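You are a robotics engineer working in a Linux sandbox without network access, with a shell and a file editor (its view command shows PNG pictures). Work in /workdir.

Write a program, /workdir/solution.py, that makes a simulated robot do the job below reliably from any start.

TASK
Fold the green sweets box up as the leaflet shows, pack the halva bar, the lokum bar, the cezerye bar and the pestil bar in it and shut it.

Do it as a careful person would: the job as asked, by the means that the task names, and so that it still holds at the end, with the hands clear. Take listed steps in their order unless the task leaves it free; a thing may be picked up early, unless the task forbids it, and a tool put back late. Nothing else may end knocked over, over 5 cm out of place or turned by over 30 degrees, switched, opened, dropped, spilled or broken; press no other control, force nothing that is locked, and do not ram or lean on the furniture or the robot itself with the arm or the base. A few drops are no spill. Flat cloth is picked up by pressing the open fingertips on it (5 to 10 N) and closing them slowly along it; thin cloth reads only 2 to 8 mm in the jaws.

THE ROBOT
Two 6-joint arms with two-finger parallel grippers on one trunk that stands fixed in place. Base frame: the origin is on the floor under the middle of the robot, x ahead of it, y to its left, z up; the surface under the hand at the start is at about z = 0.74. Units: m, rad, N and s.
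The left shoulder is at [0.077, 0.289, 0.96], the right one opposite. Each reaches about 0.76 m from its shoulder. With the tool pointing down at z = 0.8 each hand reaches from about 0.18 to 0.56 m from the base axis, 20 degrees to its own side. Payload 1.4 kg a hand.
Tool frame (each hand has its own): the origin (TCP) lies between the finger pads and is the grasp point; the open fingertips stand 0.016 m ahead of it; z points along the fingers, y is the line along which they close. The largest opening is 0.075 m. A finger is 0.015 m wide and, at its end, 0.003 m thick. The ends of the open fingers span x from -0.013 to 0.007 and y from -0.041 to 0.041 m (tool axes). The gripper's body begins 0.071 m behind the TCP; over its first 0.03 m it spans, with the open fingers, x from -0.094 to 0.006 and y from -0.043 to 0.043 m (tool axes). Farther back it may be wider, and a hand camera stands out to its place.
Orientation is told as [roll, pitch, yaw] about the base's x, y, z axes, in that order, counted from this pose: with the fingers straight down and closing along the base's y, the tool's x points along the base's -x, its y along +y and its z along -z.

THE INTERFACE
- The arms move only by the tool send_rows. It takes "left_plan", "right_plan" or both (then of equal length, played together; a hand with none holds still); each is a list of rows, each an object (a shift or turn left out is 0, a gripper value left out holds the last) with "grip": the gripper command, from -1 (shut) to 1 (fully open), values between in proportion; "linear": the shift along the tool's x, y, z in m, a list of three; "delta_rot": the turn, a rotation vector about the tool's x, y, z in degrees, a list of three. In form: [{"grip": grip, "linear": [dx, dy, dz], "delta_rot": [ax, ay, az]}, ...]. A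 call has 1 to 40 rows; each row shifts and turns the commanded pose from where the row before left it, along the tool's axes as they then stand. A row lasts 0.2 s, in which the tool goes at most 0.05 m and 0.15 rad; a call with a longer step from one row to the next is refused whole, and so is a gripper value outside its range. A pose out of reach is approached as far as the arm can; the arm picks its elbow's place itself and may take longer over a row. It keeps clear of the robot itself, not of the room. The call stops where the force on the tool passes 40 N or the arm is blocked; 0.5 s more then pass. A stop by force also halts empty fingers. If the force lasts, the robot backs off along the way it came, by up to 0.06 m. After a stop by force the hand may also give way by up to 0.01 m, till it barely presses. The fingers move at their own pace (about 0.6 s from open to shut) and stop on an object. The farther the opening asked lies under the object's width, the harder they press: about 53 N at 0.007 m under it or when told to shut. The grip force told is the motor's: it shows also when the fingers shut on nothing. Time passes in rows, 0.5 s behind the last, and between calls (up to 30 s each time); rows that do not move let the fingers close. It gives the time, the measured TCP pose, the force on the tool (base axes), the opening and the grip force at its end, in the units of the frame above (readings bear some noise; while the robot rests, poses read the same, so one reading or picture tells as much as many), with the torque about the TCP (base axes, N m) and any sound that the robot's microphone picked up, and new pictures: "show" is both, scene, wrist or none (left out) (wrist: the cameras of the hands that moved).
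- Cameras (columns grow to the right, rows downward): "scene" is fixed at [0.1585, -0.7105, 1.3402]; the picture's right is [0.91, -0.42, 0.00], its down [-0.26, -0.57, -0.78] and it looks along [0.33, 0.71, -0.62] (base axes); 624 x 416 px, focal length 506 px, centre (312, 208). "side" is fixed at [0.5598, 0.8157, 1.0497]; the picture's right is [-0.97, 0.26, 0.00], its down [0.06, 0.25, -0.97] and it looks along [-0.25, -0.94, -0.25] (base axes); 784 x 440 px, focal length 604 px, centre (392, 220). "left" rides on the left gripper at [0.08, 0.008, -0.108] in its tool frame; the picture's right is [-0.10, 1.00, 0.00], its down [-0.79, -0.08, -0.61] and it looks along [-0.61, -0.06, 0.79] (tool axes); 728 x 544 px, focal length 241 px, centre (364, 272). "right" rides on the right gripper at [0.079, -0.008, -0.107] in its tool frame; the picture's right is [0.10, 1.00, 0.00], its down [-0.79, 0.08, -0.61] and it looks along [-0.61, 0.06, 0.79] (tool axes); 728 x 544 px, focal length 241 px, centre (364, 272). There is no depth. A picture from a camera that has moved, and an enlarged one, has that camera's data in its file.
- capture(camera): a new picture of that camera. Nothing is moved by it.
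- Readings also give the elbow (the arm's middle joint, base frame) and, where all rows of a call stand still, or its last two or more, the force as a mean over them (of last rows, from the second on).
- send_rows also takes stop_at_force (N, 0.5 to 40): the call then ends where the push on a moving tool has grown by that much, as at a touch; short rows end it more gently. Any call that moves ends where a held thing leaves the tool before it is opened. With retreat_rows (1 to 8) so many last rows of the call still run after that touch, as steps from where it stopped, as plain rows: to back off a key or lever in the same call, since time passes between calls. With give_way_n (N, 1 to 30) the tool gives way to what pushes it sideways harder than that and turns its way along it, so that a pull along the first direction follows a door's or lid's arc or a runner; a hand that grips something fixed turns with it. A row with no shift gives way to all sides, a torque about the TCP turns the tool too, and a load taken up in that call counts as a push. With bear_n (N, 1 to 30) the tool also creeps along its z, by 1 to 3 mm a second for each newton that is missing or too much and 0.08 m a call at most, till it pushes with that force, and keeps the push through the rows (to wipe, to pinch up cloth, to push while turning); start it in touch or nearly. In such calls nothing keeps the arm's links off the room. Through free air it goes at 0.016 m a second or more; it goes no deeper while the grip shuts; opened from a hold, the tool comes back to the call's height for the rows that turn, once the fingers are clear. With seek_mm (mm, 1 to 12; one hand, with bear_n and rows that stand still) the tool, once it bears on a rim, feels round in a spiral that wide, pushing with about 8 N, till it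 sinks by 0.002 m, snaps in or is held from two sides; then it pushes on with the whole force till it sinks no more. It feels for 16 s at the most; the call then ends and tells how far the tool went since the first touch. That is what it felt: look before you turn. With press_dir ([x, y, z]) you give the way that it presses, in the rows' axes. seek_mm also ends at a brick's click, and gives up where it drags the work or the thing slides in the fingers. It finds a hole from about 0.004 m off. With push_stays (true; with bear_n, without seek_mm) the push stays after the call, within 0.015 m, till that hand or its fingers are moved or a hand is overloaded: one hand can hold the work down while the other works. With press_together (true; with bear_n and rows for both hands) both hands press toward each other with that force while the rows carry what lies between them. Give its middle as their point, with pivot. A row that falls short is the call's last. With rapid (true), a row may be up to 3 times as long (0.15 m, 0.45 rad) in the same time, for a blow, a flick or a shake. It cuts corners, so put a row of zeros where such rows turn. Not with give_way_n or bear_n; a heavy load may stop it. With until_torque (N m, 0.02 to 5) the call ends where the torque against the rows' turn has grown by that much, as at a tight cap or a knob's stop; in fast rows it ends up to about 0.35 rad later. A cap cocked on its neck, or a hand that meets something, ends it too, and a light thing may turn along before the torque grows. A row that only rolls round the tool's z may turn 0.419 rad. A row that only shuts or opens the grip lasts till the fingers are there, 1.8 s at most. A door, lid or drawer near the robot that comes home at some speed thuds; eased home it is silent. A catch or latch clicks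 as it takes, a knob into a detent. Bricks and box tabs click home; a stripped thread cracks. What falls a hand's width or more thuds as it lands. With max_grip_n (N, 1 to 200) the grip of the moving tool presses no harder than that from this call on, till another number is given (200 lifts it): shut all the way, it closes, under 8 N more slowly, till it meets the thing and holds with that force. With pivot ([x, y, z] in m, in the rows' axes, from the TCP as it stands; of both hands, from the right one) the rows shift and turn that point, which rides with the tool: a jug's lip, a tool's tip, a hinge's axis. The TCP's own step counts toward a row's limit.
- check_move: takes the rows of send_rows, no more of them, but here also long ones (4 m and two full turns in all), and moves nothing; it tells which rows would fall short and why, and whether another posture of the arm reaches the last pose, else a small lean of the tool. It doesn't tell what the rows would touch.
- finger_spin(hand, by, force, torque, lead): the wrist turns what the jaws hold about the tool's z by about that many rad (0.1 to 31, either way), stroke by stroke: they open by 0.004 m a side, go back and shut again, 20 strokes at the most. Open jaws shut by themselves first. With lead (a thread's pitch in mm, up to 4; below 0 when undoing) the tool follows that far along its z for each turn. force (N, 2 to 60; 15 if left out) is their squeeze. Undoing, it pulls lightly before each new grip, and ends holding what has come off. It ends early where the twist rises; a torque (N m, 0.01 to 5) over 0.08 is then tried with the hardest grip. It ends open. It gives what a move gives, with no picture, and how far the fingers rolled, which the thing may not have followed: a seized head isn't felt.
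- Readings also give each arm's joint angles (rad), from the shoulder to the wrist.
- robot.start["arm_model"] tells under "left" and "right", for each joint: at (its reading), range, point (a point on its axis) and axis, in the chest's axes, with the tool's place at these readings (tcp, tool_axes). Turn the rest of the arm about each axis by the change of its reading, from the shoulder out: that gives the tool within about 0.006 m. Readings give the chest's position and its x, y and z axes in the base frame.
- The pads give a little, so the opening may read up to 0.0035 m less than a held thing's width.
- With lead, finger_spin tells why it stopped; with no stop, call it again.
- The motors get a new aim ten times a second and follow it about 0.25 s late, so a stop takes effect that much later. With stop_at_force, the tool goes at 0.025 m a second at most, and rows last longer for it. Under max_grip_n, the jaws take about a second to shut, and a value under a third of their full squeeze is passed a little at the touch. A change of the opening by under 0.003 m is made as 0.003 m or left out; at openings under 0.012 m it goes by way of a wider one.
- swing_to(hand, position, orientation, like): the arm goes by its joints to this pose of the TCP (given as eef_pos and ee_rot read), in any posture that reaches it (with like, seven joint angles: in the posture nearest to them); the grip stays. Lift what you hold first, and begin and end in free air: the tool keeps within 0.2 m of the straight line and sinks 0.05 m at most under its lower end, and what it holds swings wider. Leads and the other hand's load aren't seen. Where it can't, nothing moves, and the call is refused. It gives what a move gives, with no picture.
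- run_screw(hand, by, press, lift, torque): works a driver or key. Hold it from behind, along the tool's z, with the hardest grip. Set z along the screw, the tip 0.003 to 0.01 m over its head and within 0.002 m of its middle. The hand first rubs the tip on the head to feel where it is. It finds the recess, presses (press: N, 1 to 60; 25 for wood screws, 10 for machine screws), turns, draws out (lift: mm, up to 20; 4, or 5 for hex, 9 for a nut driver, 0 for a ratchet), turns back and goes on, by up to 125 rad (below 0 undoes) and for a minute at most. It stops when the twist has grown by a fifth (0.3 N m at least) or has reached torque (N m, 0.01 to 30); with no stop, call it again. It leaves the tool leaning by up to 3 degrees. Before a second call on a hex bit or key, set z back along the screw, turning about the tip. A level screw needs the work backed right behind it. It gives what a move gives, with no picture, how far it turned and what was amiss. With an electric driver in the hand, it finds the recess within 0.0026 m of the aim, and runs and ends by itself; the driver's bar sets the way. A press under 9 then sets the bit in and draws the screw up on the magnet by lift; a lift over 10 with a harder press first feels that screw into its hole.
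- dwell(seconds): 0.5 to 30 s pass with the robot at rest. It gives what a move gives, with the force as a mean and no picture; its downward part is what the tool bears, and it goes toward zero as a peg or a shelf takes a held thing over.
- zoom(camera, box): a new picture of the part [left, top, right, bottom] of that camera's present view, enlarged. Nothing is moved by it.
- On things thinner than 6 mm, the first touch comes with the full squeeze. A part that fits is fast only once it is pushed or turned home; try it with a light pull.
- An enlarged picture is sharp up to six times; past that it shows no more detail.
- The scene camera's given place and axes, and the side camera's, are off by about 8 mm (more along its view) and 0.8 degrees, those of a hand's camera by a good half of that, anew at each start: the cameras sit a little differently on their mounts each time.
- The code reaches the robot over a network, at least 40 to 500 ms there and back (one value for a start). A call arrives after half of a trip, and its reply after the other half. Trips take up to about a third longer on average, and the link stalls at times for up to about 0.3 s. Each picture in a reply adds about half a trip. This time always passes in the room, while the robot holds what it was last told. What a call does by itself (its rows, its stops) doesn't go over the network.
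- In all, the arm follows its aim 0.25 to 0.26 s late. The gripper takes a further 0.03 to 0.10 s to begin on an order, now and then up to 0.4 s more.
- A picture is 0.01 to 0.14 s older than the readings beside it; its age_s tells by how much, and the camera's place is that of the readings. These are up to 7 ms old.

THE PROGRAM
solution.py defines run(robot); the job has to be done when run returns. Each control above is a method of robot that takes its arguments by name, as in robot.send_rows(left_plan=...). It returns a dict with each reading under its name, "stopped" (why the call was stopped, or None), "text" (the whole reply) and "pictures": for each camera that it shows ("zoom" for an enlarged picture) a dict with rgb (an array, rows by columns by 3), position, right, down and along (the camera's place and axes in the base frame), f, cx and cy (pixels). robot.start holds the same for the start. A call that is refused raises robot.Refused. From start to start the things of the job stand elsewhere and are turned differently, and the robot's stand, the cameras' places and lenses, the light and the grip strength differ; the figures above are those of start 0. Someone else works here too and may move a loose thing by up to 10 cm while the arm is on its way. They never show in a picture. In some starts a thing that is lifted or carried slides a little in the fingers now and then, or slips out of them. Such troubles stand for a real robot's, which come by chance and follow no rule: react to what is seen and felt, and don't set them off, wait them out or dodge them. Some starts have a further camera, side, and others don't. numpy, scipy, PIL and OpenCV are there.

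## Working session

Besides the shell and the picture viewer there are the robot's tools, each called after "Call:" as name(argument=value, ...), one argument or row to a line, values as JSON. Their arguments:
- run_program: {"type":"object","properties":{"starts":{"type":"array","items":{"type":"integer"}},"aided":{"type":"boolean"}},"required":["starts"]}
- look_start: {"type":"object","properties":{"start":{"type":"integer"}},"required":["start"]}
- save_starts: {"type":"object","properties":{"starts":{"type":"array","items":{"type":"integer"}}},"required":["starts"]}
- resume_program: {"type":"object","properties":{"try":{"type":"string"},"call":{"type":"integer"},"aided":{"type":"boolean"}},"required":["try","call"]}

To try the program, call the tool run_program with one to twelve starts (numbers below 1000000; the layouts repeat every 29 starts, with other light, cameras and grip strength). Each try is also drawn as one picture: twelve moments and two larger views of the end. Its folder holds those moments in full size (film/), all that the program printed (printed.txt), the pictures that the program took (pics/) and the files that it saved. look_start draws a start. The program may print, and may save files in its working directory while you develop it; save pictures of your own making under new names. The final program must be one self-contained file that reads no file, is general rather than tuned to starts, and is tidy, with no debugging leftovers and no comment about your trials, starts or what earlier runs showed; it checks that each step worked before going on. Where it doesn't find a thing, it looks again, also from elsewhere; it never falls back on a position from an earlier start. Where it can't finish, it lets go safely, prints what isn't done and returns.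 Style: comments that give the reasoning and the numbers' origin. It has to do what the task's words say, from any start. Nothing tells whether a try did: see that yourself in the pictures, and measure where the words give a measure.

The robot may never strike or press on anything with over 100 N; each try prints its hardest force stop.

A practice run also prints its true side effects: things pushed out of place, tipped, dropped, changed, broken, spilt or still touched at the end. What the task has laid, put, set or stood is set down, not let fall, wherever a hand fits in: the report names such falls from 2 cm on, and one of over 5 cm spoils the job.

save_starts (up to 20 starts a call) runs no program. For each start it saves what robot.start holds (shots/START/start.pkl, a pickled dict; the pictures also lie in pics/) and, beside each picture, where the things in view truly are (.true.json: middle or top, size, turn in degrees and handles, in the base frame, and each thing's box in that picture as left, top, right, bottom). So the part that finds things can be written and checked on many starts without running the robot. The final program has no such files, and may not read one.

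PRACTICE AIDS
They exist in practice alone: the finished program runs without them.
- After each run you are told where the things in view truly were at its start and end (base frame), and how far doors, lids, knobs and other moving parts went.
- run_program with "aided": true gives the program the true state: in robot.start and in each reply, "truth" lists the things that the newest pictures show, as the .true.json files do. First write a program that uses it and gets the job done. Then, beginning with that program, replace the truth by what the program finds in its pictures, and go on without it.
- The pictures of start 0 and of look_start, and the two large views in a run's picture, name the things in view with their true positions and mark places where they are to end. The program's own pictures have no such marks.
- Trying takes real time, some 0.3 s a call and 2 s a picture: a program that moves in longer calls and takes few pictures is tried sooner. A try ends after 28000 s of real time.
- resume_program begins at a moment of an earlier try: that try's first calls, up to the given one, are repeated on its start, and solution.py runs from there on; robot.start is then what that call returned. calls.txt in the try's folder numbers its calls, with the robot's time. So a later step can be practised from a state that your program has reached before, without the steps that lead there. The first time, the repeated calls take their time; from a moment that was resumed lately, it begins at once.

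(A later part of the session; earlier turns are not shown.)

```bash
cd /workdir; cat dev/core.py
```

```text
# ---------------------------------------------------------------- hands
HANDS = ('left', 'right')
TABLE = 0.74
TIP = np.array([0.0, 0.0, 0.016])
PEAK = np.array([0.006, 0.0, 0.0155])
OPEN = 0.075

def carried(pose, before, after):
    """Poses that have moved with the box."""
    Q = after.R @ before.R.T
    return after.pos + (pose[0] - before.pos) @ Q.T, Q @ pose[1]

class Key:
    """One step of a hand, for one variant or an array of them: the true pose, the jaws' opening, the state of the
    box then, and the force and torque that the hand exerts. `loads` lists (force, tool point at which it acts)."""
    def __init__(self, p, R, opening=0.0, box=None, loads=(), ask=None):
        self.p, self.R, self.opening, self.box = p, R, opening, box
        self.ask = opening if ask is None else ask
        self.cost = 0.0
        self.into = None          # the way into a panel that resists with an unknown force
        self.rise = 0.0           # how steeply the finger has to rise with that panel's edge
        self.grip = None          # the force that the jaws are to be limited to from here on
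        self.least = 0.0          # the opening under which the jaws have missed what they should hold
        self.push = np.zeros(p.shape[:-1] + (6,))
        for force, point in loads:
            self.push[..., :3] += force
            self.push[..., 3:] += np.cross(apply(R, point), force)
    def one(self):
        key = Key(self.p[0], self.R[0], self.opening, self.box, ask=self.ask)
        key.push, key.into, key.rise, key.least, key.grip = self.push[0], self.into, self.rise, self.least, self.grip
        return key
    def plus(self, force):
        key = Key(self.p, self.R, self.opening, self.box, [(force, TIP)], self.ask)
        key.push += self.push
        return key
    def carried(self, before, after):
        """The same step when the box is at another place."""
        key = Key(*carried((self.p, self.R), before, after), self.opening, after.with_(self.box.ang), ask=self.ask)
        key.push = (self.push.reshape(-1, 3) @ before.R @ after.R.T).reshape(self.push.shape)
        return key
    def following(self, box):
        """The same step when the box has slid a little."""
        key = copy.copy(self)
        key.p, key.box = self.p + box.pos - self.box.pos, Box(box.pos, self.box.R, self.box.ang)
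        return key
    def off(self, shift, opening=None, box=None):
        """The same pose, shifted and without load."""
        return Key(self.p + shift, self.R, self.opening if opening is None else opening, box or self.box)

class Hand:
    load = NO_LOAD                    # balls round what it carries, in tool axes
    def __init__(self, start, name):
        self.name, self.chain = name, Chain(start, name)
        self.q = self.chain.q0.copy()
        self.slack = np.zeros(6)      # side of the gear play that each joint rests on, -1 to 1
        self.read(start)
        self.cmd = self.q.copy()      # joint angles of the commanded pose
        self.sense = np.zeros(6)      # side of the friction band that the command is on
        self.band = np.array([[-6, -25, -26, -14, -10, -11], [6, 25, 10, 17, 10, 11]]) / 1000
        self.aim = self.q.copy()      # joint angles wanted at the end of the last move
        self.push = np.zeros(6)       # force and torque about the TCP that it is to exert
        self.extra = np.zeros(3)      # the part of that force which makes up for a panel's resistance
        self.opening = OPEN
        self.holds = None             # the panel that it presses on the table
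        self.err = np.zeros(24)
    def read(self, r):
        self.stands_at(np.array(r[self.name + '_eef_pos'], float), rot_of(r[self.name + '_ee_rot']), np.array(r[self.name + '_joint angles'], float)[JOINTS])
        self.force = np.array(r[self.name + '_ft_force'], float)
        self.width = float(r[self.name + '_grip_width'])
    def stands_at(self, p_read, R_read, q):
        """The pose is told more finely than the joint angles, so these are fitted to it."""
        self.p_read, self.R_read = p_read, R_read
        p, R, J = self.chain.jac(q)
        q = q + np.linalg.solve(J.T @ J + 1e-5 * np.eye(6), J.T @ np.r_[p_read - p, lg(R_read @ R.T)])
        self.travel = np.abs(q - self.q)
        self.slack = np.clip(self.slack + (q - self.q) / 0.012, -1, 1)
        self.q = q
    def true(self, q=None, err=None, slack=None):
        q = self.q if q is None else q
        e = self.err if err is None else err
        slack = self.slack if slack is None else slack
        p, R = self.chain.fk(q + e[:6] + e[6:12] * slack)
        return p + e[12:15] + R @ e[18:21], rv(e[15:18]) @ R
    def camera(self, err=None):
        e = self.err if err is None else err
        p, R = self.true(err=e)
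        Q = rv(e[21:24])
        return p + R @ (PEAK + Q @ (self.eye[0] - PEAK)), R @ Q @ self.eye[1]
    def key(self, q=None):
        s = Key(*self.true(q), self.width, ask=self.opening)
        s.push = self.push
        return s
    def tip(self, point=TIP):
        p, R = self.true()
        return p + R @ point
    def solve(self, p, R, slack):
        """Joint readings at which the hand truly has this pose."""
        e = self.err
        shift = e[:6] + e[6:12] * slack
        q, room, _ = self.chain.ik(p - e[12:15] - R @ e[18:21], rv(-e[15:18]) @ R)
        return q - shift, room
    def command(self, q, sense, push):
        lo, hi = self.band
        q = self.chain.loaded(q, push) if np.any(push) else q
        return np.clip(q + (lo + hi) / 2 + sense * (hi - lo) / 2, self.chain.lo + 0.01, self.chain.hi - 0.01)
    def told(self, p, R, push):
        """Roughly the pose that is commanded when the hand truly has this one."""
        return self.chain.fk(self.command(self.solve(p, R, 0)[0], 0, push))
    def learn(self, before):
        """A move against next to no force shows how far each joint trails its command."""
        miss = self.aim - self.q
        for j in np.flatnonzero((np.abs(self.sense) == 1) & (((self.q - before) * self.sense > 0.004) | (miss * self.sense > 0))):
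            self.band[int(self.sense[j] > 0), j] += 0.5 * np.clip(miss[j], -0.012, 0.012)
        middle, half = np.clip(self.band.mean(0), -0.04, 0.04), np.clip((self.band[1] - self.band[0]) / 2, 0.002, 0.05)
        self.band = np.array([middle - half, middle + half])
    def follow(self, poses, pushes):
        """Commands that lead the hand through true poses, each a friction band ahead of the joints."""
        out, slack = [], self.slack.copy()
        if not np.any(self.push):
            self.aim = self.q
        for i, (p, R) in enumerate(poses):
            q, room = self.solve(p, R, slack)
            if room < 0:
                note('out of reach', self.name, np.round(p, 3), round(room, 3))
            slack = np.clip(slack + (q - self.aim) / 0.012, -1, 1)
            self.sense = np.clip(self.sense + (q - self.aim) / 0.002, -1, 1)
            self.aim = q
            self.push = np.array(pushes[i], float)
            out.append(self.command(q, self.sense, self.push))
        return out
    def rows(self, commands):
        out = []
        for q in commands:
            (p0, Ra), (p1, Rb) = self.chain.fk(self.cmd), self.chain.fk(q)
            w = lg(Ra.T @ Rb)
            n = int(max(np.linalg.norm(p1 - p0) / 0.049, np.linalg.norm(w) / 0.148)) + 1
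            for i in range(n):
                out.append({'linear': ((Ra @ rv(w * i / n)).T @ (p1 - p0) / n).tolist(), 'delta_rot': np.degrees(w / n).tolist()})
            self.cmd = q
        return out

def between(a, b, point=TIP, step=0.02, turn=6.0, least=1):
    """Poses from a (left out) to b that move the given tool point along a straight line."""
    (pa, Ra), (pb, Rb) = a, b
    ta, tb, w = pa + Ra @ point, pb + Rb @ point, lg(Rb @ Ra.T)
    n = max(least, int(max(np.linalg.norm(tb - ta) / step, np.degrees(np.linalg.norm(w)) / turn)) + 1)
    out = []
    for u in np.arange(1, n + 1) / n:
        R = rv(u * w) @ Ra
        out.append((ta + u * (tb - ta) - R @ point, R))
    return out

def pose_at(P, R, point=TIP):
    return np.asarray(P, float) - R @ point, R

FINE = (0.012, 0.006, 0.003, 0.002, 0.0015)      # how far from its expected place an edge is sought, round by round
WIDE = (0.03, 0.02) + FINE
class World:
    """The robot and one Kalman filter over the box, both arms' errors and the fixed cameras' errors."""
    NB = 4 + len(HINGES)
    def __init__(self, robot):
        self.robot, self.last = robot, robot.start
        self.hands = {h: Hand(robot.start, h) for h in HANDS}
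        self.fixed = {c: View(p) for c, p in robot.start['pictures'].items() if c not in HANDS}
        self.cam_err = {c: np.zeros(6) for c in self.fixed}
        sd = [0.05, 0.05, 0.002, 0.3] + [0.002] * len(HINGES)
        self.slot = {}
        for h, hand in self.hands.items():
            v = View(robot.start['pictures'][h])
            hand.eye = hand.mount = (v.pos - hand.p_read) @ hand.R_read, hand.R_read.T @ v.R
            self.slot[h] = slice(len(sd), len(sd) + 24)
            sd += [0.015, 0.015, 0.02, 0.035, 0.035, 0.035] + [0.004, 0.003, 0.003, 0.008, 0.008, 0.012] + LOCAL_SD + [0.004] * 3 + [0.007] * 3
        for c in self.fixed:
            self.slot[c] = slice(len(sd), len(sd) + 6)
            sd += [0.01] * 3 + [0.012] * 3
        self.P = np.diag(np.square(sd))
        self.cameras = [*HANDS, *self.fixed]
        self.box, self.table = None, None
        self.things = {}              # blocks round the leaflet and the bars that lie outside the box
        self.packed = {}              # the place across the box (mm) of each bar in it
        self.free = set()             # the creases that have been worked and aren't locked, so that they may move
        self.clicks, self.slipped = 0, False
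        self.tries = Counter()        # how often each step has been tried
        self.tried = []               # the hand and its axes in each try so far at the present step
    def took(self, r):
        self.last = r
        for h, hand in self.hands.items():
            before = hand.tip()
            hand.read(r)
            if hand.holds:
                # The fingertip grips the card better than the table does, so it moves only along with the box.
                self.box = Box(self.box.pos + (hand.tip() - before) * [1, 1, 0], self.box.R, self.box.ang)
            keep = np.exp(-np.linalg.norm(hand.travel) / 0.6)
            k = np.arange(12, 18) + self.slot[h].start
            hand.err[12:18] *= keep
            self.P[k] *= keep
            self.P[:, k] *= keep
            self.P[k, k] += (1 - keep ** 2) * np.square(LOCAL_SD)
        return r
    def play(self, commands, opening=None, rest=2, **options):
        plans = {h: self.hands[h].rows(c) for h, c in commands.items()}
        for h, w in (opening or {}).items():
            w = np.atleast_1d(w)
            self.hands[h].opening = w[-1]
            plans[h] = plans.get(h) or [{} for _ in w]
            for i, width in enumerate(w):
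                plans[h][i * len(plans[h]) // len(w)]['grip'] = float(np.clip(2 * width / OPEN - 1, -1, 1))
        n = max(map(len, plans.values())) + rest
        for i in range(0, n, 40):
            part = {h + '_plan': [dict(row) for row in (p + [{'linear': [0, 0, 0]}] * n)[i:min(n, i + 40)]] for h, p in plans.items()}
            r = self.took(self.robot.send_rows(**part, **options))
            if any(w in r['text'] for w in ('click','thud','crack')): note('SOUND',self.robot.n,[l for l in r['text'].split('\n') if any(w in l for w in ('click','thud','crack'))])
            self.clicks += r['text'].count('click')
            self.slipped = 'left the tool' in (r['stopped'] or '')
            # A row that falls short does no harm if the arm catches up by the last one.
            short = ' '.join(re.findall(r'out of reach[^:]*: row ([\d ]+)', r['text'])).split()
            if short: note('SHORT', [l[-120:] for l in r['text'].split('\n') if 'reach' in l])
            if r['stopped'] or str(min(n - i, 40)) in short:
                note('STOP', r['stopped'] and r['stopped'][:70], [r[h + '_ft_force'] for h in HANDS])
                # A stop makes the measured poses the commanded ones, so a hand that holds the box down has to press anew.
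                for h, hand in self.hands.items():
                    if r['stopped'] or h in plans:
                        push, hand.cmd, hand.aim, hand.push = hand.push, hand.q.copy(), hand.q.copy(), np.zeros(6)
                        if hand.holds and h not in plans and self.slipped:
                            self.took(self.robot.send_rows(**{h + '_plan': hand.rows(hand.follow([hand.true()] * 2, [push / 2, push]))}))
                return False
        return True
    def shift_state(self, dx):
        b = self.box
        self.box = Box(b.pos + dx[:3], axis_turn((0, 0, 1), dx[3]) @ b.R, {n: b.ang[n] + np.degrees(d) for n, d in zip(HINGES, dx[4:])})
        for h, hand in self.hands.items():
            hand.err += dx[self.slot[h]]
        for c in self.fixed:
            self.cam_err[c] += dx[self.slot[c]]
    def loosen(self, shift, turn, creases=0.0):
        """The box may have shifted (m) and turned, and its free creases may have moved (degrees), by about this much."""
        creases = np.radians(creases) * np.array([n in self.free for n in HINGES])
        self.P[:self.NB, :self.NB] += np.diag(np.square(np.r_[shift, shift, 0, np.radians(turn), creases]))
    def pin(self, angles):
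        """Creases that are locked at known angles."""
        k = [4 + HINGES.index(n) for n in angles]
        self.box, self.free = self.box.with_(angles), self.free - set(angles)
        self.P[k], self.P[:, k], self.P[k, k] = 0, 0, 0.01 ** 2
    def place_view(self, camera, pic):
        """The view at its corrected place, and how that place depends on the filter's state."""
        v = View(pic)
        H = np.zeros((6, len(self.P)))
        if camera in self.hands:
            hand = self.hands[camera]
            R = v.R @ hand.mount[1].T
            hand.stands_at(v.pos - R @ hand.mount[0], R, hand.q)
            v.pos, v.R = hand.camera()
            for j in range(24):
                p, R = hand.camera(hand.err + 1e-5 * np.eye(24)[j])
                H[:, self.slot[camera].start + j] = np.r_[p - v.pos, lg(R @ v.R.T)] / 1e-5
            v.noise = [0.0003] * 3 + [0.002] * 3
        else:
            e = self.cam_err[camera]
            v.pos, v.R = self.fixed[camera].pos + e[:3], rv(e[3:]) @ self.fixed[camera].R
            H[:, self.slot[camera]] = np.eye(6)
            v.noise = [0.0003] * 3 + [0.0002] * 3
        v.H, v.camera = H, camera
        balls = [shape_of(self, h) for h in HANDS]
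        v.balls = np.concatenate([b[0][0] for b in balls]), np.concatenate([b[2] for b in balls])
        v.range, v.green = np.linalg.norm(v.pos - self.box.pos), np.clip(v.feat[..., 0] / 0.1, -1, 1) * unhidden(v)
        return v
    def trial(self, views, guesses, reaches=FINE, moved=0.0):
        """The state fitted to pictures from the best of some guesses at the box, which may have `moved` that far unseen."""
        P = self.P + np.diag(np.square(np.r_[moved, moved, 0, 5 * moved, np.zeros(len(self.P) - 4)]))
        H = np.vstack([np.eye(self.NB, len(P))] + [v.H for v in views])
        S = H @ P @ H.T + np.diag(np.square([1e-5] * self.NB + sum((v.noise for v in views), [])))
        K, trials = P @ H.T @ np.linalg.inv(S), []
        for box in guesses:
            placed_views = [copy.copy(v) for v in views]
            z, S_after, good, seen, fitted = fit(box, placed_views, S, reaches)
            trials.append(SimpleNamespace(box=box, z=z, step=K @ z, P=P - K @ (S - S_after) @ K.T, good=good, seen=seen, fitted=fitted, views=placed_views, moved=moved,
                                          score=good.sum() - 0.3 * seen.sum() + 0.15 * green_covered(fitted, placed_views), share=good.sum() / max(seen.sum(), 60)))
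        return max(trials, key=lambda t: t.score + 4 * (t is trials[0]))
    def accept(self, trial, views):
        self.box, self.P = trial.box, (trial.P + trial.P.T) / 2
        self.shift_state(trial.step)
        for v, d in zip(views, trial.z[self.NB:].reshape(-1, 6)):
            v.pos, v.R = v.pos + d[:3], rv(d[3:]) @ v.R
LOCAL_SD = [0.0015] * 3 + [0.006] * 3

def fit(box, views, prior, reaches):
    """The step of the box's pose, its creases and each camera's pose that makes the outlines match."""
    nb = World.NB
    x = np.zeros(len(prior))
    stiffness = np.linalg.inv(prior)
    first = [(v.pos.copy(), v.R.copy()) for v in views]
    def place(x):
        for i, (v, (p, R)) in enumerate(zip(views, first)):
            d = x[nb + 6 * i:nb + 6 * i + 6]
            v.pos, v.R = p + d[:3], rv(d[3:]) @ R
        return Box(box.pos + x[:3], axis_turn((0, 0, 1), x[3]) @ box.R, {n: box.ang[n] + np.degrees(d) for n, d in zip(HINGES, x[4:])})
    for reach in reaches:
        b = place(x)
        Rs, ts = b.frames()
        rs, Js, ws, noises, panels, seen = [], [], [], [], [], []
        for i, v in enumerate(views):
            e = visible_edges(v, (Rs, ts))
            off, w = find_edges(v, e, reach)
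            m = w > 0
            k, scale = E_PANEL[e['k'][m]], e['scale'][m]
            P = ts[k] + np.einsum('nij,nj->ni', Rs[k], e['flat'][m])
            q, n = (P - v.pos) @ v.R, e['normal'][m]
            g = np.c_[n, -np.sum(n * q[:, :2], 1) / q[:, 2]] @ v.R.T    # metres across the edge per metre of the point
            J = np.zeros((len(P), len(x)))
            J[:, :3], J[:, 3] = g, np.cross(P - b.pos, g)[:, 2]
            for j, name in enumerate(HINGES):
                R, t = Rs[j + 1], ts[j + 1]
                J[:, 4 + j] = RIDES[j + 1, k] * (np.cross(P - t - R @ PANELS[name]['pivot'], g) @ (R @ PANELS[name]['axis']))
            J[:, nb + 6 * i:nb + 6 * i + 6] = -np.c_[g, np.cross(P - v.pos, g)]
            rs.append(-off[m] / scale), Js.append(J), ws.append(w[m]), noises.append(np.hypot(0.0005, 0.7 / scale))
            panels.append(k), seen.append(E_PANEL[e['k']])
        r, J, weight, noise, panel, seen = map(np.concatenate, (rs, Js, ws, noises, panels, seen))
        dx = np.zeros(len(x))
        for width in (reach, reach / 2, reach / 4, reach / 4):
            c = np.maximum(width, noise)
            w = 0.5 * weight / (1 + ((r + J @ dx) / c) ** 2) ** 2 / c ** 2
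            A = J.T @ (J * w[:, None]) + stiffness
            dx = -np.linalg.solve(A, J.T @ (w * r) + stiffness @ x)
        x += dx
    good = np.abs(r + J @ dx) < 1.5 * noise
    return x, np.linalg.inv(A), np.bincount(panel[good], minlength=len(NAMES)), np.bincount(seen, minlength=len(NAMES)), place(x)

def green_covered(box, views):
    """The area of green that the box covers in the pictures, less that of other colours, in squares of 4 mm."""
    total = 0
    for v in views:
        step = max(0.004 * v.f / v.range, 3)
        uv = np.stack(np.meshgrid(*[np.arange(0, n, step) for n in v.size]), -1).reshape(-1, 2).astype(int)
        uv = uv[first_hit(box.frames(), v.pos, v.rays(uv))[1] >= 0]
        total += v.green[uv[:, 1], uv[:, 0]].sum() * (step * v.range / v.f / 0.004) ** 2
    return total

def _rides():
    M = np.eye(len(NAMES))
    for i, n in enumerate(NAMES[1:], 1):
        M[:, i] += M[:, NAMES.index(PANELS[n]['parent'])]
    return M
RIDES = _rides()   # RIDES[a, b] is 1 where panel b moves with crease a
```

```bash
cd /workdir; sed -n 1,300p dev/fold.py
```

```text
# ---------------------------------------------------------------- a fingertip on a panel
def _finger_edges():
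    """Points along the four long edges of a finger: x, y from the pad, z."""
    up = np.r_[np.arange(0, 0.016, 0.001), np.arange(0.016, 0.047, 0.002)]
    thick = 0.0025 + 0.17 * up + 0.25 * np.maximum(up - 0.026, 0)
    front, rear = 0 * up + 0.006, -0.0053 - 0.85 * up
    return np.concatenate([np.c_[x, y, TIP[2] - up] for x, y in ((front, 0 * up), (front, thick), (rear, 0 * up), (rear, 0.0013 + thick / 2))])
FINGER_EDGES = _finger_edges()
SHUT_EDGES = np.r_[FINGER_EDGES, FINGER_EDGES * [1, -1, 1]]

def within(name, uv):
    """Whether points in the flat blank's axes lie on a panel (its convex hull)."""
    ring = cv2.convexHull(PANELS[name]['outline'].astype(np.float32))[:, 0].astype(float)
    t = np.roll(ring, -1, 0) - ring
    return np.all(uv @ np.c_[t[:, 1], -t[:, 0]].T <= np.sum(ring * np.c_[t[:, 1], -t[:, 0]], 1) + 1e-7, -1)

def normal(box, name, face=-1):
    return face * box.frames()[0][NAMES.index(name)][:, 2]

def way_off(box, name, face=-1):
    """The way off a panel's face: along its normal, but never down into the table."""
    away = normal(box, name, face)
    away[2] = max(away[2], 0)
    return away / np.linalg.norm(away)

def touch(box, name, spot, R, opening, face=-1, finger=None):
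    """TCP places, one for each R, at which a fingertip lies on a face of a panel (-1: the box's outside) at `spot` (mm).
    Where the finger's shank meets the panel's edge first, it stays that much short.
    `finger` is the side (+-1 along the tool's y) of the one that touches, if the jaws are open.
    Also gives the places of contact in the flat blank's axes."""
    Rs, ts = box.frames()
    Rp, t = Rs[NAMES.index(name)], ts[NAMES.index(name)]
    if finger is None:
        rays, tip = SHUT_EDGES @ R.transpose(0, 2, 1), R @ TIP
    else:
        side = np.stack([1 + 0 * finger, finger, 1 + 0 * finger], -1)[:, None]
        rays = ((FINGER_EDGES + [0, opening / 2, 0]) * side) @ R.transpose(0, 2, 1)
        tip = R @ TIP + R[..., 1] * finger[:, None] * opening / 2
    p = box.at(*spot, 0, name) - tip
    # The tip stays a centimetre under the panel's highest edge, so that this can't slip off it.
    brim = (PANELS[name]['outline'] @ Rp[2, :2]).max() + t[2]
    away = way_off(box, name, face)
    p[:, 2] = np.maximum(np.minimum(p[:, 2], brim - 0.010 - 0.1 * min(brim - TABLE, 0.04) + 0.022 * away[2] - tip[:, 2]), box.pos[2] - rays[..., 2].min(1))
    local, d = (p[:, None] + rays - t) @ Rp, away @ Rp
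    shift = (face * CARD / 2 - local[..., 2]) / d[2]
    hits = local[..., :2] + shift[..., None] * d[:2]
    shift = np.where(within(name, hits), shift, 0)
    return p + shift.max(1)[:, None] * away, hits[np.arange(len(p)), shift.argmax(1)]

def lever(name, uv):
    """How far points of a panel are from its crease."""
    x, y, _ = PANELS[name]['axis']
    return np.abs((uv - PANELS[name]['pivot'][:2]) @ [-y, x])

# A crease bent this far (degrees) ... keeps this much; past about 115 degrees it is crushed and keeps more.
PEAKS, KEPT = (0, 12, 42, 106, 138, 160), (0, 0, 17, 56, 78, 90)
def keeps(peak):
    return np.interp(peak, PEAKS, KEPT)

def turns(angles, axis):
    return rv(np.radians(angles)[:, None] * np.eye(3)[axis])

# ---------------------------------------------------------------- strokes
def joined(parts):
    return sum(parts.values(), []) if isinstance(parts, dict) else parts

class Stroke:
    """A move in many variants. keys(box, k) lists its steps for the variants k, in named parts if it has any; the first
    and last are in free air. `touching` names the panels that the fingers are meant to meet."""
    def __init__(self, box, keys, cost, touching):
        steps = joined(keys(box, np.arange(len(cost))))
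        self.box, self.keys, self.touching = box, keys, touching
        self.limit = dict.fromkeys(HANDS, 2.0)     # the ease that something else allows each hand and variant
        self.held = len(steps)                     # for how many steps the other hand holds the box
        self.helper = None                         # the stroke that it does after that
        self.failed = []                           # the hand and its axes in each try that has failed
        self.cost = cost + np.max([s.cost + 0 * cost for s in steps], 0)
        hardest = int(np.argmax([np.abs(s.push).max() for s in steps]))
        self.samples = [steps[i] for i in sorted({*np.linspace(0, len(steps) - 1, 9).astype(int), 1, hardest})]
        # How well the hand clears the box itself is the same wherever the box lies.
        self.bound = np.full(len(cost), 1.3)
        for s in self.samples:
            k, balls = np.flatnonzero(self.bound > 0), hand_balls(s.opening)
            if len(k):
                c = s.p[k, None] + balls[:, :3] @ s.R[k].transpose(0, 2, 1)
                self.bound[k] = np.minimum(self.bound[k], clearance(c, balls[:, 3], panel_blocks(s.box), touching))
    def rate(self, W, h, box, quick=False, most=60, mate=NOBODY):
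        """The best variants for a hand, with their ease less their cost; reach sifts them before clearance does."""
        samples = [s if box is self.box else s.carried(self.box, box) for s in (self.samples[2::3] if quick else self.samples)]
        score = np.minimum(self.bound, self.limit[h])
        # An arm's errors go with its posture, so after a failure the hand had better come turned by 30 degrees or more.
        R = self.axes(box)
        cost = self.cost + 0.15 * min(len(self.failed), 3) * sum(np.exp(-2 * np.sum((R - Q) ** 2, (1, 2))) for g, Q in self.failed if g == h)
        k = np.flatnonzero(score > 0.15)
        score = score[k]
        for step in ('reach', 'clearance'):
            for s in samples:
                if len(k):
                    new = (W.hands[h].chain.ik(s.p[k], s.R[k])[1] - 0.03) / 0.2 if step == 'reach' else ease(W, h, s.p[k], s.R[k], s.opening, s.box, mate, self.touching, 0.1, s.push[k])
                    score = np.minimum(score, new)
                    k, score = k[score > 0.15], score[score > 0.15]
            if step == 'reach' and mate is not NOBODY and len(k):
                s = samples[len(samples) // 2]
                score = np.minimum(score, ease(W, h, s.p[k], s.R[k], s.opening, s.box, mate, self.touching, 0.1, s.push[k]))
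                k, score = k[score > 0.15], score[score > 0.15]
            order = np.argsort(cost[k] - score)
            if step == 'reach':
                order = order[:150:3] if quick else order[:400]
            k, score = k[order], score[order]
        return [(worth, h, i) for worth, i in zip(score - cost[k], k[:most])]
    def axes(self, box):
        """The hand's axes in each variant as it sets to work."""
        return box.R @ self.box.R.T @ self.samples[2].R
    def steps(self, box, i):
        return [s.one() for s in joined(self.keys(box, np.array([i])))]
    def parts(self, box, i):
        return {name: [s.one() for s in part] for name, part in self.keys(box, np.array([i])).items()}

def sweep(W, h, steps):
    """The balls of an arm along a stroke."""
    return shape_of(W, h, [steps[j] for j in np.linspace(0, len(steps) - 1, 11).astype(int)])

def press_poses(W, h, places, states, mate, force):
    """Poses of the shut fingers on these places (listed best first), best first, each with its worth."""
    i, lean, toward, spin = grid(np.arange(len(places)), (12, 26, 38, 50), np.arange(0, 360, 30), np.arange(0, 360, 24))
    R = leaning(lean, toward, spin)
    p = np.array(places)[i] - apply(R, lowest_corner(R))
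    cost = 0.002 * lean + 0.02 * i
    _, room, joints = W.hands[h].chain.ik(p, R)
    score = np.minimum((room - 0.03) / 0.2, 1.3)
    if len(mate[0]):
        # Crossed arms lock each other in: each wrist has to keep to its own side of the other.
        apart = (joints[:, 1, 1, None] - mate[0][:, 4 - ARM_BALLS, 1]) * (1 if h == 'left' else -1)
        score = np.minimum(score, 0.4 + apart.min(1) / 0.1)
    for box, who in [(states[0], (mate[0][::max(1, len(mate[0]) - 1)], [], mate[2]))] + [(b, NOBODY) for b in states[1:]] + [(states[0], mate)]:
        k = np.flatnonzero(score > 0.15)
        k = k[np.argsort((cost - score)[k])]
        if who is mate:
            score[k[150:]], k = 0, k[:150]
        if len(k):
            score[k] = np.minimum(score[k], ease(W, h, p[k], R[k], 0.0, box, who, ROLL * int(places[0][2] > TABLE + 0.02), floor=0.15, push=np.r_[-force * UP, 0, 0, 0]))
    return [(score[k] - cost[k], (p[k], R[k])) for k in np.argsort(cost - score)[:4] if score[k] > 0.15]

def look_again(W, h):
    """A last look from a hand before it touches the box; if that has been moved, the stroke has to be planned anew."""
    before = W.box
    W.loosen(0.002, 1)
    look(W, [h])
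    if max(np.linalg.norm(W.box.at(0, y) - before.at(0, y)) for y in (-100, 100)) > 0.025:
        raise Trouble('the box has moved')

def press(W, h, pose):
    """Come down on the box from just above, looking first, and keep it pressed on the table."""
    before = W.box
    look_again(W, h)
    p, R = carried(pose, before, W.box)
    move(W, h, [Key(p + 0.004 * UP, R)] + [Key(p, R, loads=[(-u * HOLD * UP, TIP)]) for u in (0.2, 0.6, 1)])
    W.hands[h].holds = True

HOLD = 14.0
def pair(W, stroke, box, spots):
    """The best hand and variant for a stroke with the box at this place, and poses for the other hand on the spots."""
    options = sorted(sum((stroke.rate(W, h, box) for h in HANDS), []), reverse=True)
    best = -9, None, None, None
    for worth, h, i in options[:1] + options[2:40:7]:
        if worth < best[0] + 0.15:
            break
        if not spots:
            return worth, h, i, None
        steps = stroke.steps(box, i)
        if stroke.helper:
            worth = min(worth, max(stroke.helper.rate(W, other(h), box, mate=sweep(W, h, steps[stroke.held - 2:-5])), default=(-9,))[0])
        steps = steps[:stroke.held]
        states = [steps[j].box for j in np.linspace(0, len(steps) - 4, 6).astype(int)]
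        poses = press_poses(W, other(h), [box.at(*s) for s in spots], states, sweep(W, h, steps), HOLD)
        if poses and min(worth, poses[0][0]) > best[0]:
            best = min(worth, poses[0][0]), h, i, poses
    return best

# ---------------------------------------------------------------- sliding the box to where a stroke is easy
def shifted(box, d):
    """The box moved by x, y (m) and turned (degrees)."""
    return Box(box.pos + [d[0], d[1], 0], Rz(d[2]) @ box.R, box.ang)

def slide_path(W, d):
    """The steps of a slide, which turns the box before, while or after shifting it, or None. The box must
    meet nothing on the way, and its floor must stay where the table is known to be."""
    Rs, ts = W.box.frames()
    rim = (ts[E_PANEL] + apply(Rs[E_PANEL], E_POINT))[::3] - W.box.pos
    end = shifted(W.box, d)
    if any(cv2.pointPolygonTest(W.table, end.at(x, y)[:2].tolist(), False) < 0 for x in (-90, 90) for y in (-60, 60)):
        return None
    for corner in np.array([np.array(d) / 2, (d[0], d[1], 0), (0, 0, d[2])]):
        path = np.concatenate([np.linspace(a, b, int(np.abs((b - a) / [0.02, 0.02, 7]).max()) + 2) for a, b in ((0 * corner, corner), (corner, d))])
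        points = np.array([W.box.pos + [x, y, 0] + rim @ Rz(turn).T for x, y, turn in path])
        gap = np.min([block_gap(points, 0, b).min(1) for b in (TRUNK['plate'], TRUNK['column'], *W.things.values())], 0)
        if gap.min() >= min(0.012, gap[0] - 0.001):
            return path
    return None

def handles(box):
    """Places where the jaws can pinch a standing wall: panel, spot and the bearing of its outside."""
    out = [('side' + t, (s * 120, y), 90 - 90 * s) for t, s in SIDES for y in (0, -30, 30) if box.ang['side' + t] > 55]
    return out + [('front', (x, -90), -90) for x in (0, -40, 40) if min(box.ang[n] for n in ('front', 'top', 'inner')) > 80]

def drag_stroke(box, path):
    """The open fingertips press on the floor and take the box along, since they grip it twice as well as the table does."""
    out, side, flip = grid(np.arange(0, 180, 20), np.arange(-40, 41, 10), (90, -90))
    R_all = turns(out, 2) @ turns(side, 0) @ turns(flip, 2) @ R0
    def keys(box, k):
        def key(d, press, ahead=np.zeros(3)):
            b = shifted(box, d)
            R, pull = b.R @ R_all[k], 0.3 * ahead * [1, 1, 0] / (np.linalg.norm(ahead[:2]) + 0.001)
            return Key(b.at(0, 0, 1.5) - apply(R, lowest_corner(R) * [1, 0, 1]), R, 0.06, b, [(press * (pull - UP), TIP)])
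        on = [key(path[0], press) for press in (2, 6, 12)] + [key(b, 12, b - a) for a, b in zip(path, path[1:])] + [key(path[-1], press) for press in (8, 2)]
        return [on[0].off(z * UP) for z in (0.025, 0.005)] + on + [on[-1].off(z * UP) for z in (0.006, 0.03)]
    return Stroke(box, keys, 0.003 * np.abs(side), ())

def slide_stroke(box, path, only=None):
    """The jaws pinch a wall and take the box along, lifted a little so that they don't press it on the table."""
    grips = [g for g in handles(box) if only in (None, g[0])]
    if not grips:
        return drag_stroke(box, path)
    j, side, flip = grid(np.arange(len(grips)), np.arange(-40, 41, 10), (90, -90))
    out = np.array([g[2] for g in grips])[j]
    R_all = turns(out, 2) @ turns(side, 0) @ turns(flip, 2) @ R0
    def keys(box, k):
        def key(d, lift, opening):
            b = shifted(box, d)
            R = b.R @ R_all[k]
            return Key(np.array([b.at(*spot, 0, name) for name, spot, _ in grips])[j[k]] + lift * UP - R @ TIP, R, max(opening, 0.004), b, ask=opening)
        first = [key(path[0], 0.05, 0.034), key(path[0], 0, 0.034)] + [key(path[0], 0, 0)] * 5
        return first + [key(d, 0.004, 0) for d in path] + [key(path[-1], 0, 0)] + [key(path[-1], z, 0.034) for z in (0, 0, 0.05)]
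    return Stroke(box, keys, 0.003 * np.abs(side) + 0.03 * (j % 3 > 0), [g[0] for g in grips] + ['top', 'inner'])

def better_place(W, stroke, spots, now):
    """The slide that makes a stroke easiest for the least effort, or None; found by sampling ever closer round the best."""
    def effort(d):
        return 0.1 + 1.2 * np.hypot(d[0], d[1]) + 0.002 * abs(d[2])
    found = []
    for spread in (1, 1.5, 0.5, 0.3):
        middle = max(found)[1] if found and spread < 1 else np.r_[(np.array([0.38, 0]) - W.box.pos[:2]) / 2, 0]
        tries = middle + spread * RNG.normal(0, 1, (200, 3)) * [0.04, 0.06, 30]
        for d in itertools.islice((d for d in tries if slide_path(W, d) is not None), 20):
            b = shifted(W.box, d)
            worths = [max(stroke.rate(W, h, b, True), default=(-1,))[0] for h in HANDS]
            if stroke.helper:
                worths = np.minimum(worths, [max(stroke.helper.rate(W, other(h), b, True), default=(-1,))[0] for h in HANDS])
            if spots:
                far = [np.linalg.norm(b.pos[:2] - W.hands[other(h)].chain.foot[:2]) for h in HANDS]
                worths = np.minimum(worths, (0.64 - np.array(far)) / 0.1)
            found.append((min(max(worths), 1.0) - effort(d), tuple(d)))
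    best = now, None
    for guess, d in sorted(found, reverse=True)[:8]:
        if guess > best[0] + 0.1:
            worth = min(pair(W, stroke, shifted(W.box, d), spots)[0], pair(W, slide_stroke(W.box, slide_path(W, d)), W.box, ())[0] + 0.4, 1.0) - effort(d)
            best = max(best, (worth, d), key=lambda o: o[0])
    return best[1]

def slide(W, d):
    reached = perform(W, slide_stroke(W.box, slide_path(W, d)), may_slide=False, max_grip_n=20)
    W.box = reached.box.with_(W.box.ang)
    W.loosen(0.008, 3)
    observe(W)

def choose(W, stroke, spots=(), may_slide=True):
    """As `pair`, after sliding the box to a better place if that pays."""
    worth, h, i, poses = pair(W, stroke, W.box, spots)
    for _ in range(3):
        d = better_place(W, stroke, spots, worth) if may_slide and worth < 0.55 else None
        if d is None:
            break
        note('SLIDE', round(worth, 2), np.round(d, 3))
        slide(W, d)
        worth, h, i, poses = pair(W, stroke, W.box, spots)
        if worth > 0.3:
            break
    note('READY', str(h), i, round(worth, 2))
    return worth, h, i, poses

def get_ready(W, stroke, spots=(), may_slide=True):
    """Bring one hand to the stroke's start and set the other on the floor at one of the spots. Gives hand and variant."""
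    stroke.failed = W.tried[:] if may_slide else []
    _, h, i, poses = choose(W, stroke, spots, may_slide)
    if h is None:
        raise Trouble('out of reach')
    if may_slide:
        W.tried.append((h, stroke.axes(W.box)[i]))
    g, steps = other(h), stroke.steps(W.box, i)[:stroke.held]
    holder, mate = W.hands[g], sweep(W, h, steps)
    p, R = holder.true()
    stays = min(ease(W, g, p[None] + 0.004 * UP, R[None], holder.width, s.box, mate, ROLL * int(p[2] > TABLE + 0.04), push=holder.push)[0] for s in steps[::4])
    if spots and holder.holds and stays > 0.7 and min(np.linalg.norm(W.box.at(*s) - holder.tip()) for s in spots) < 0.025:
        way = find_way(W, h, (steps[0].p, steps[0].R), steps[0].opening)
        if way is not None:
            follow_way(W, h, way, steps[0].opening)
            return h, i
    let_go(W, g)
    if not spots and stays < 0.9:
```

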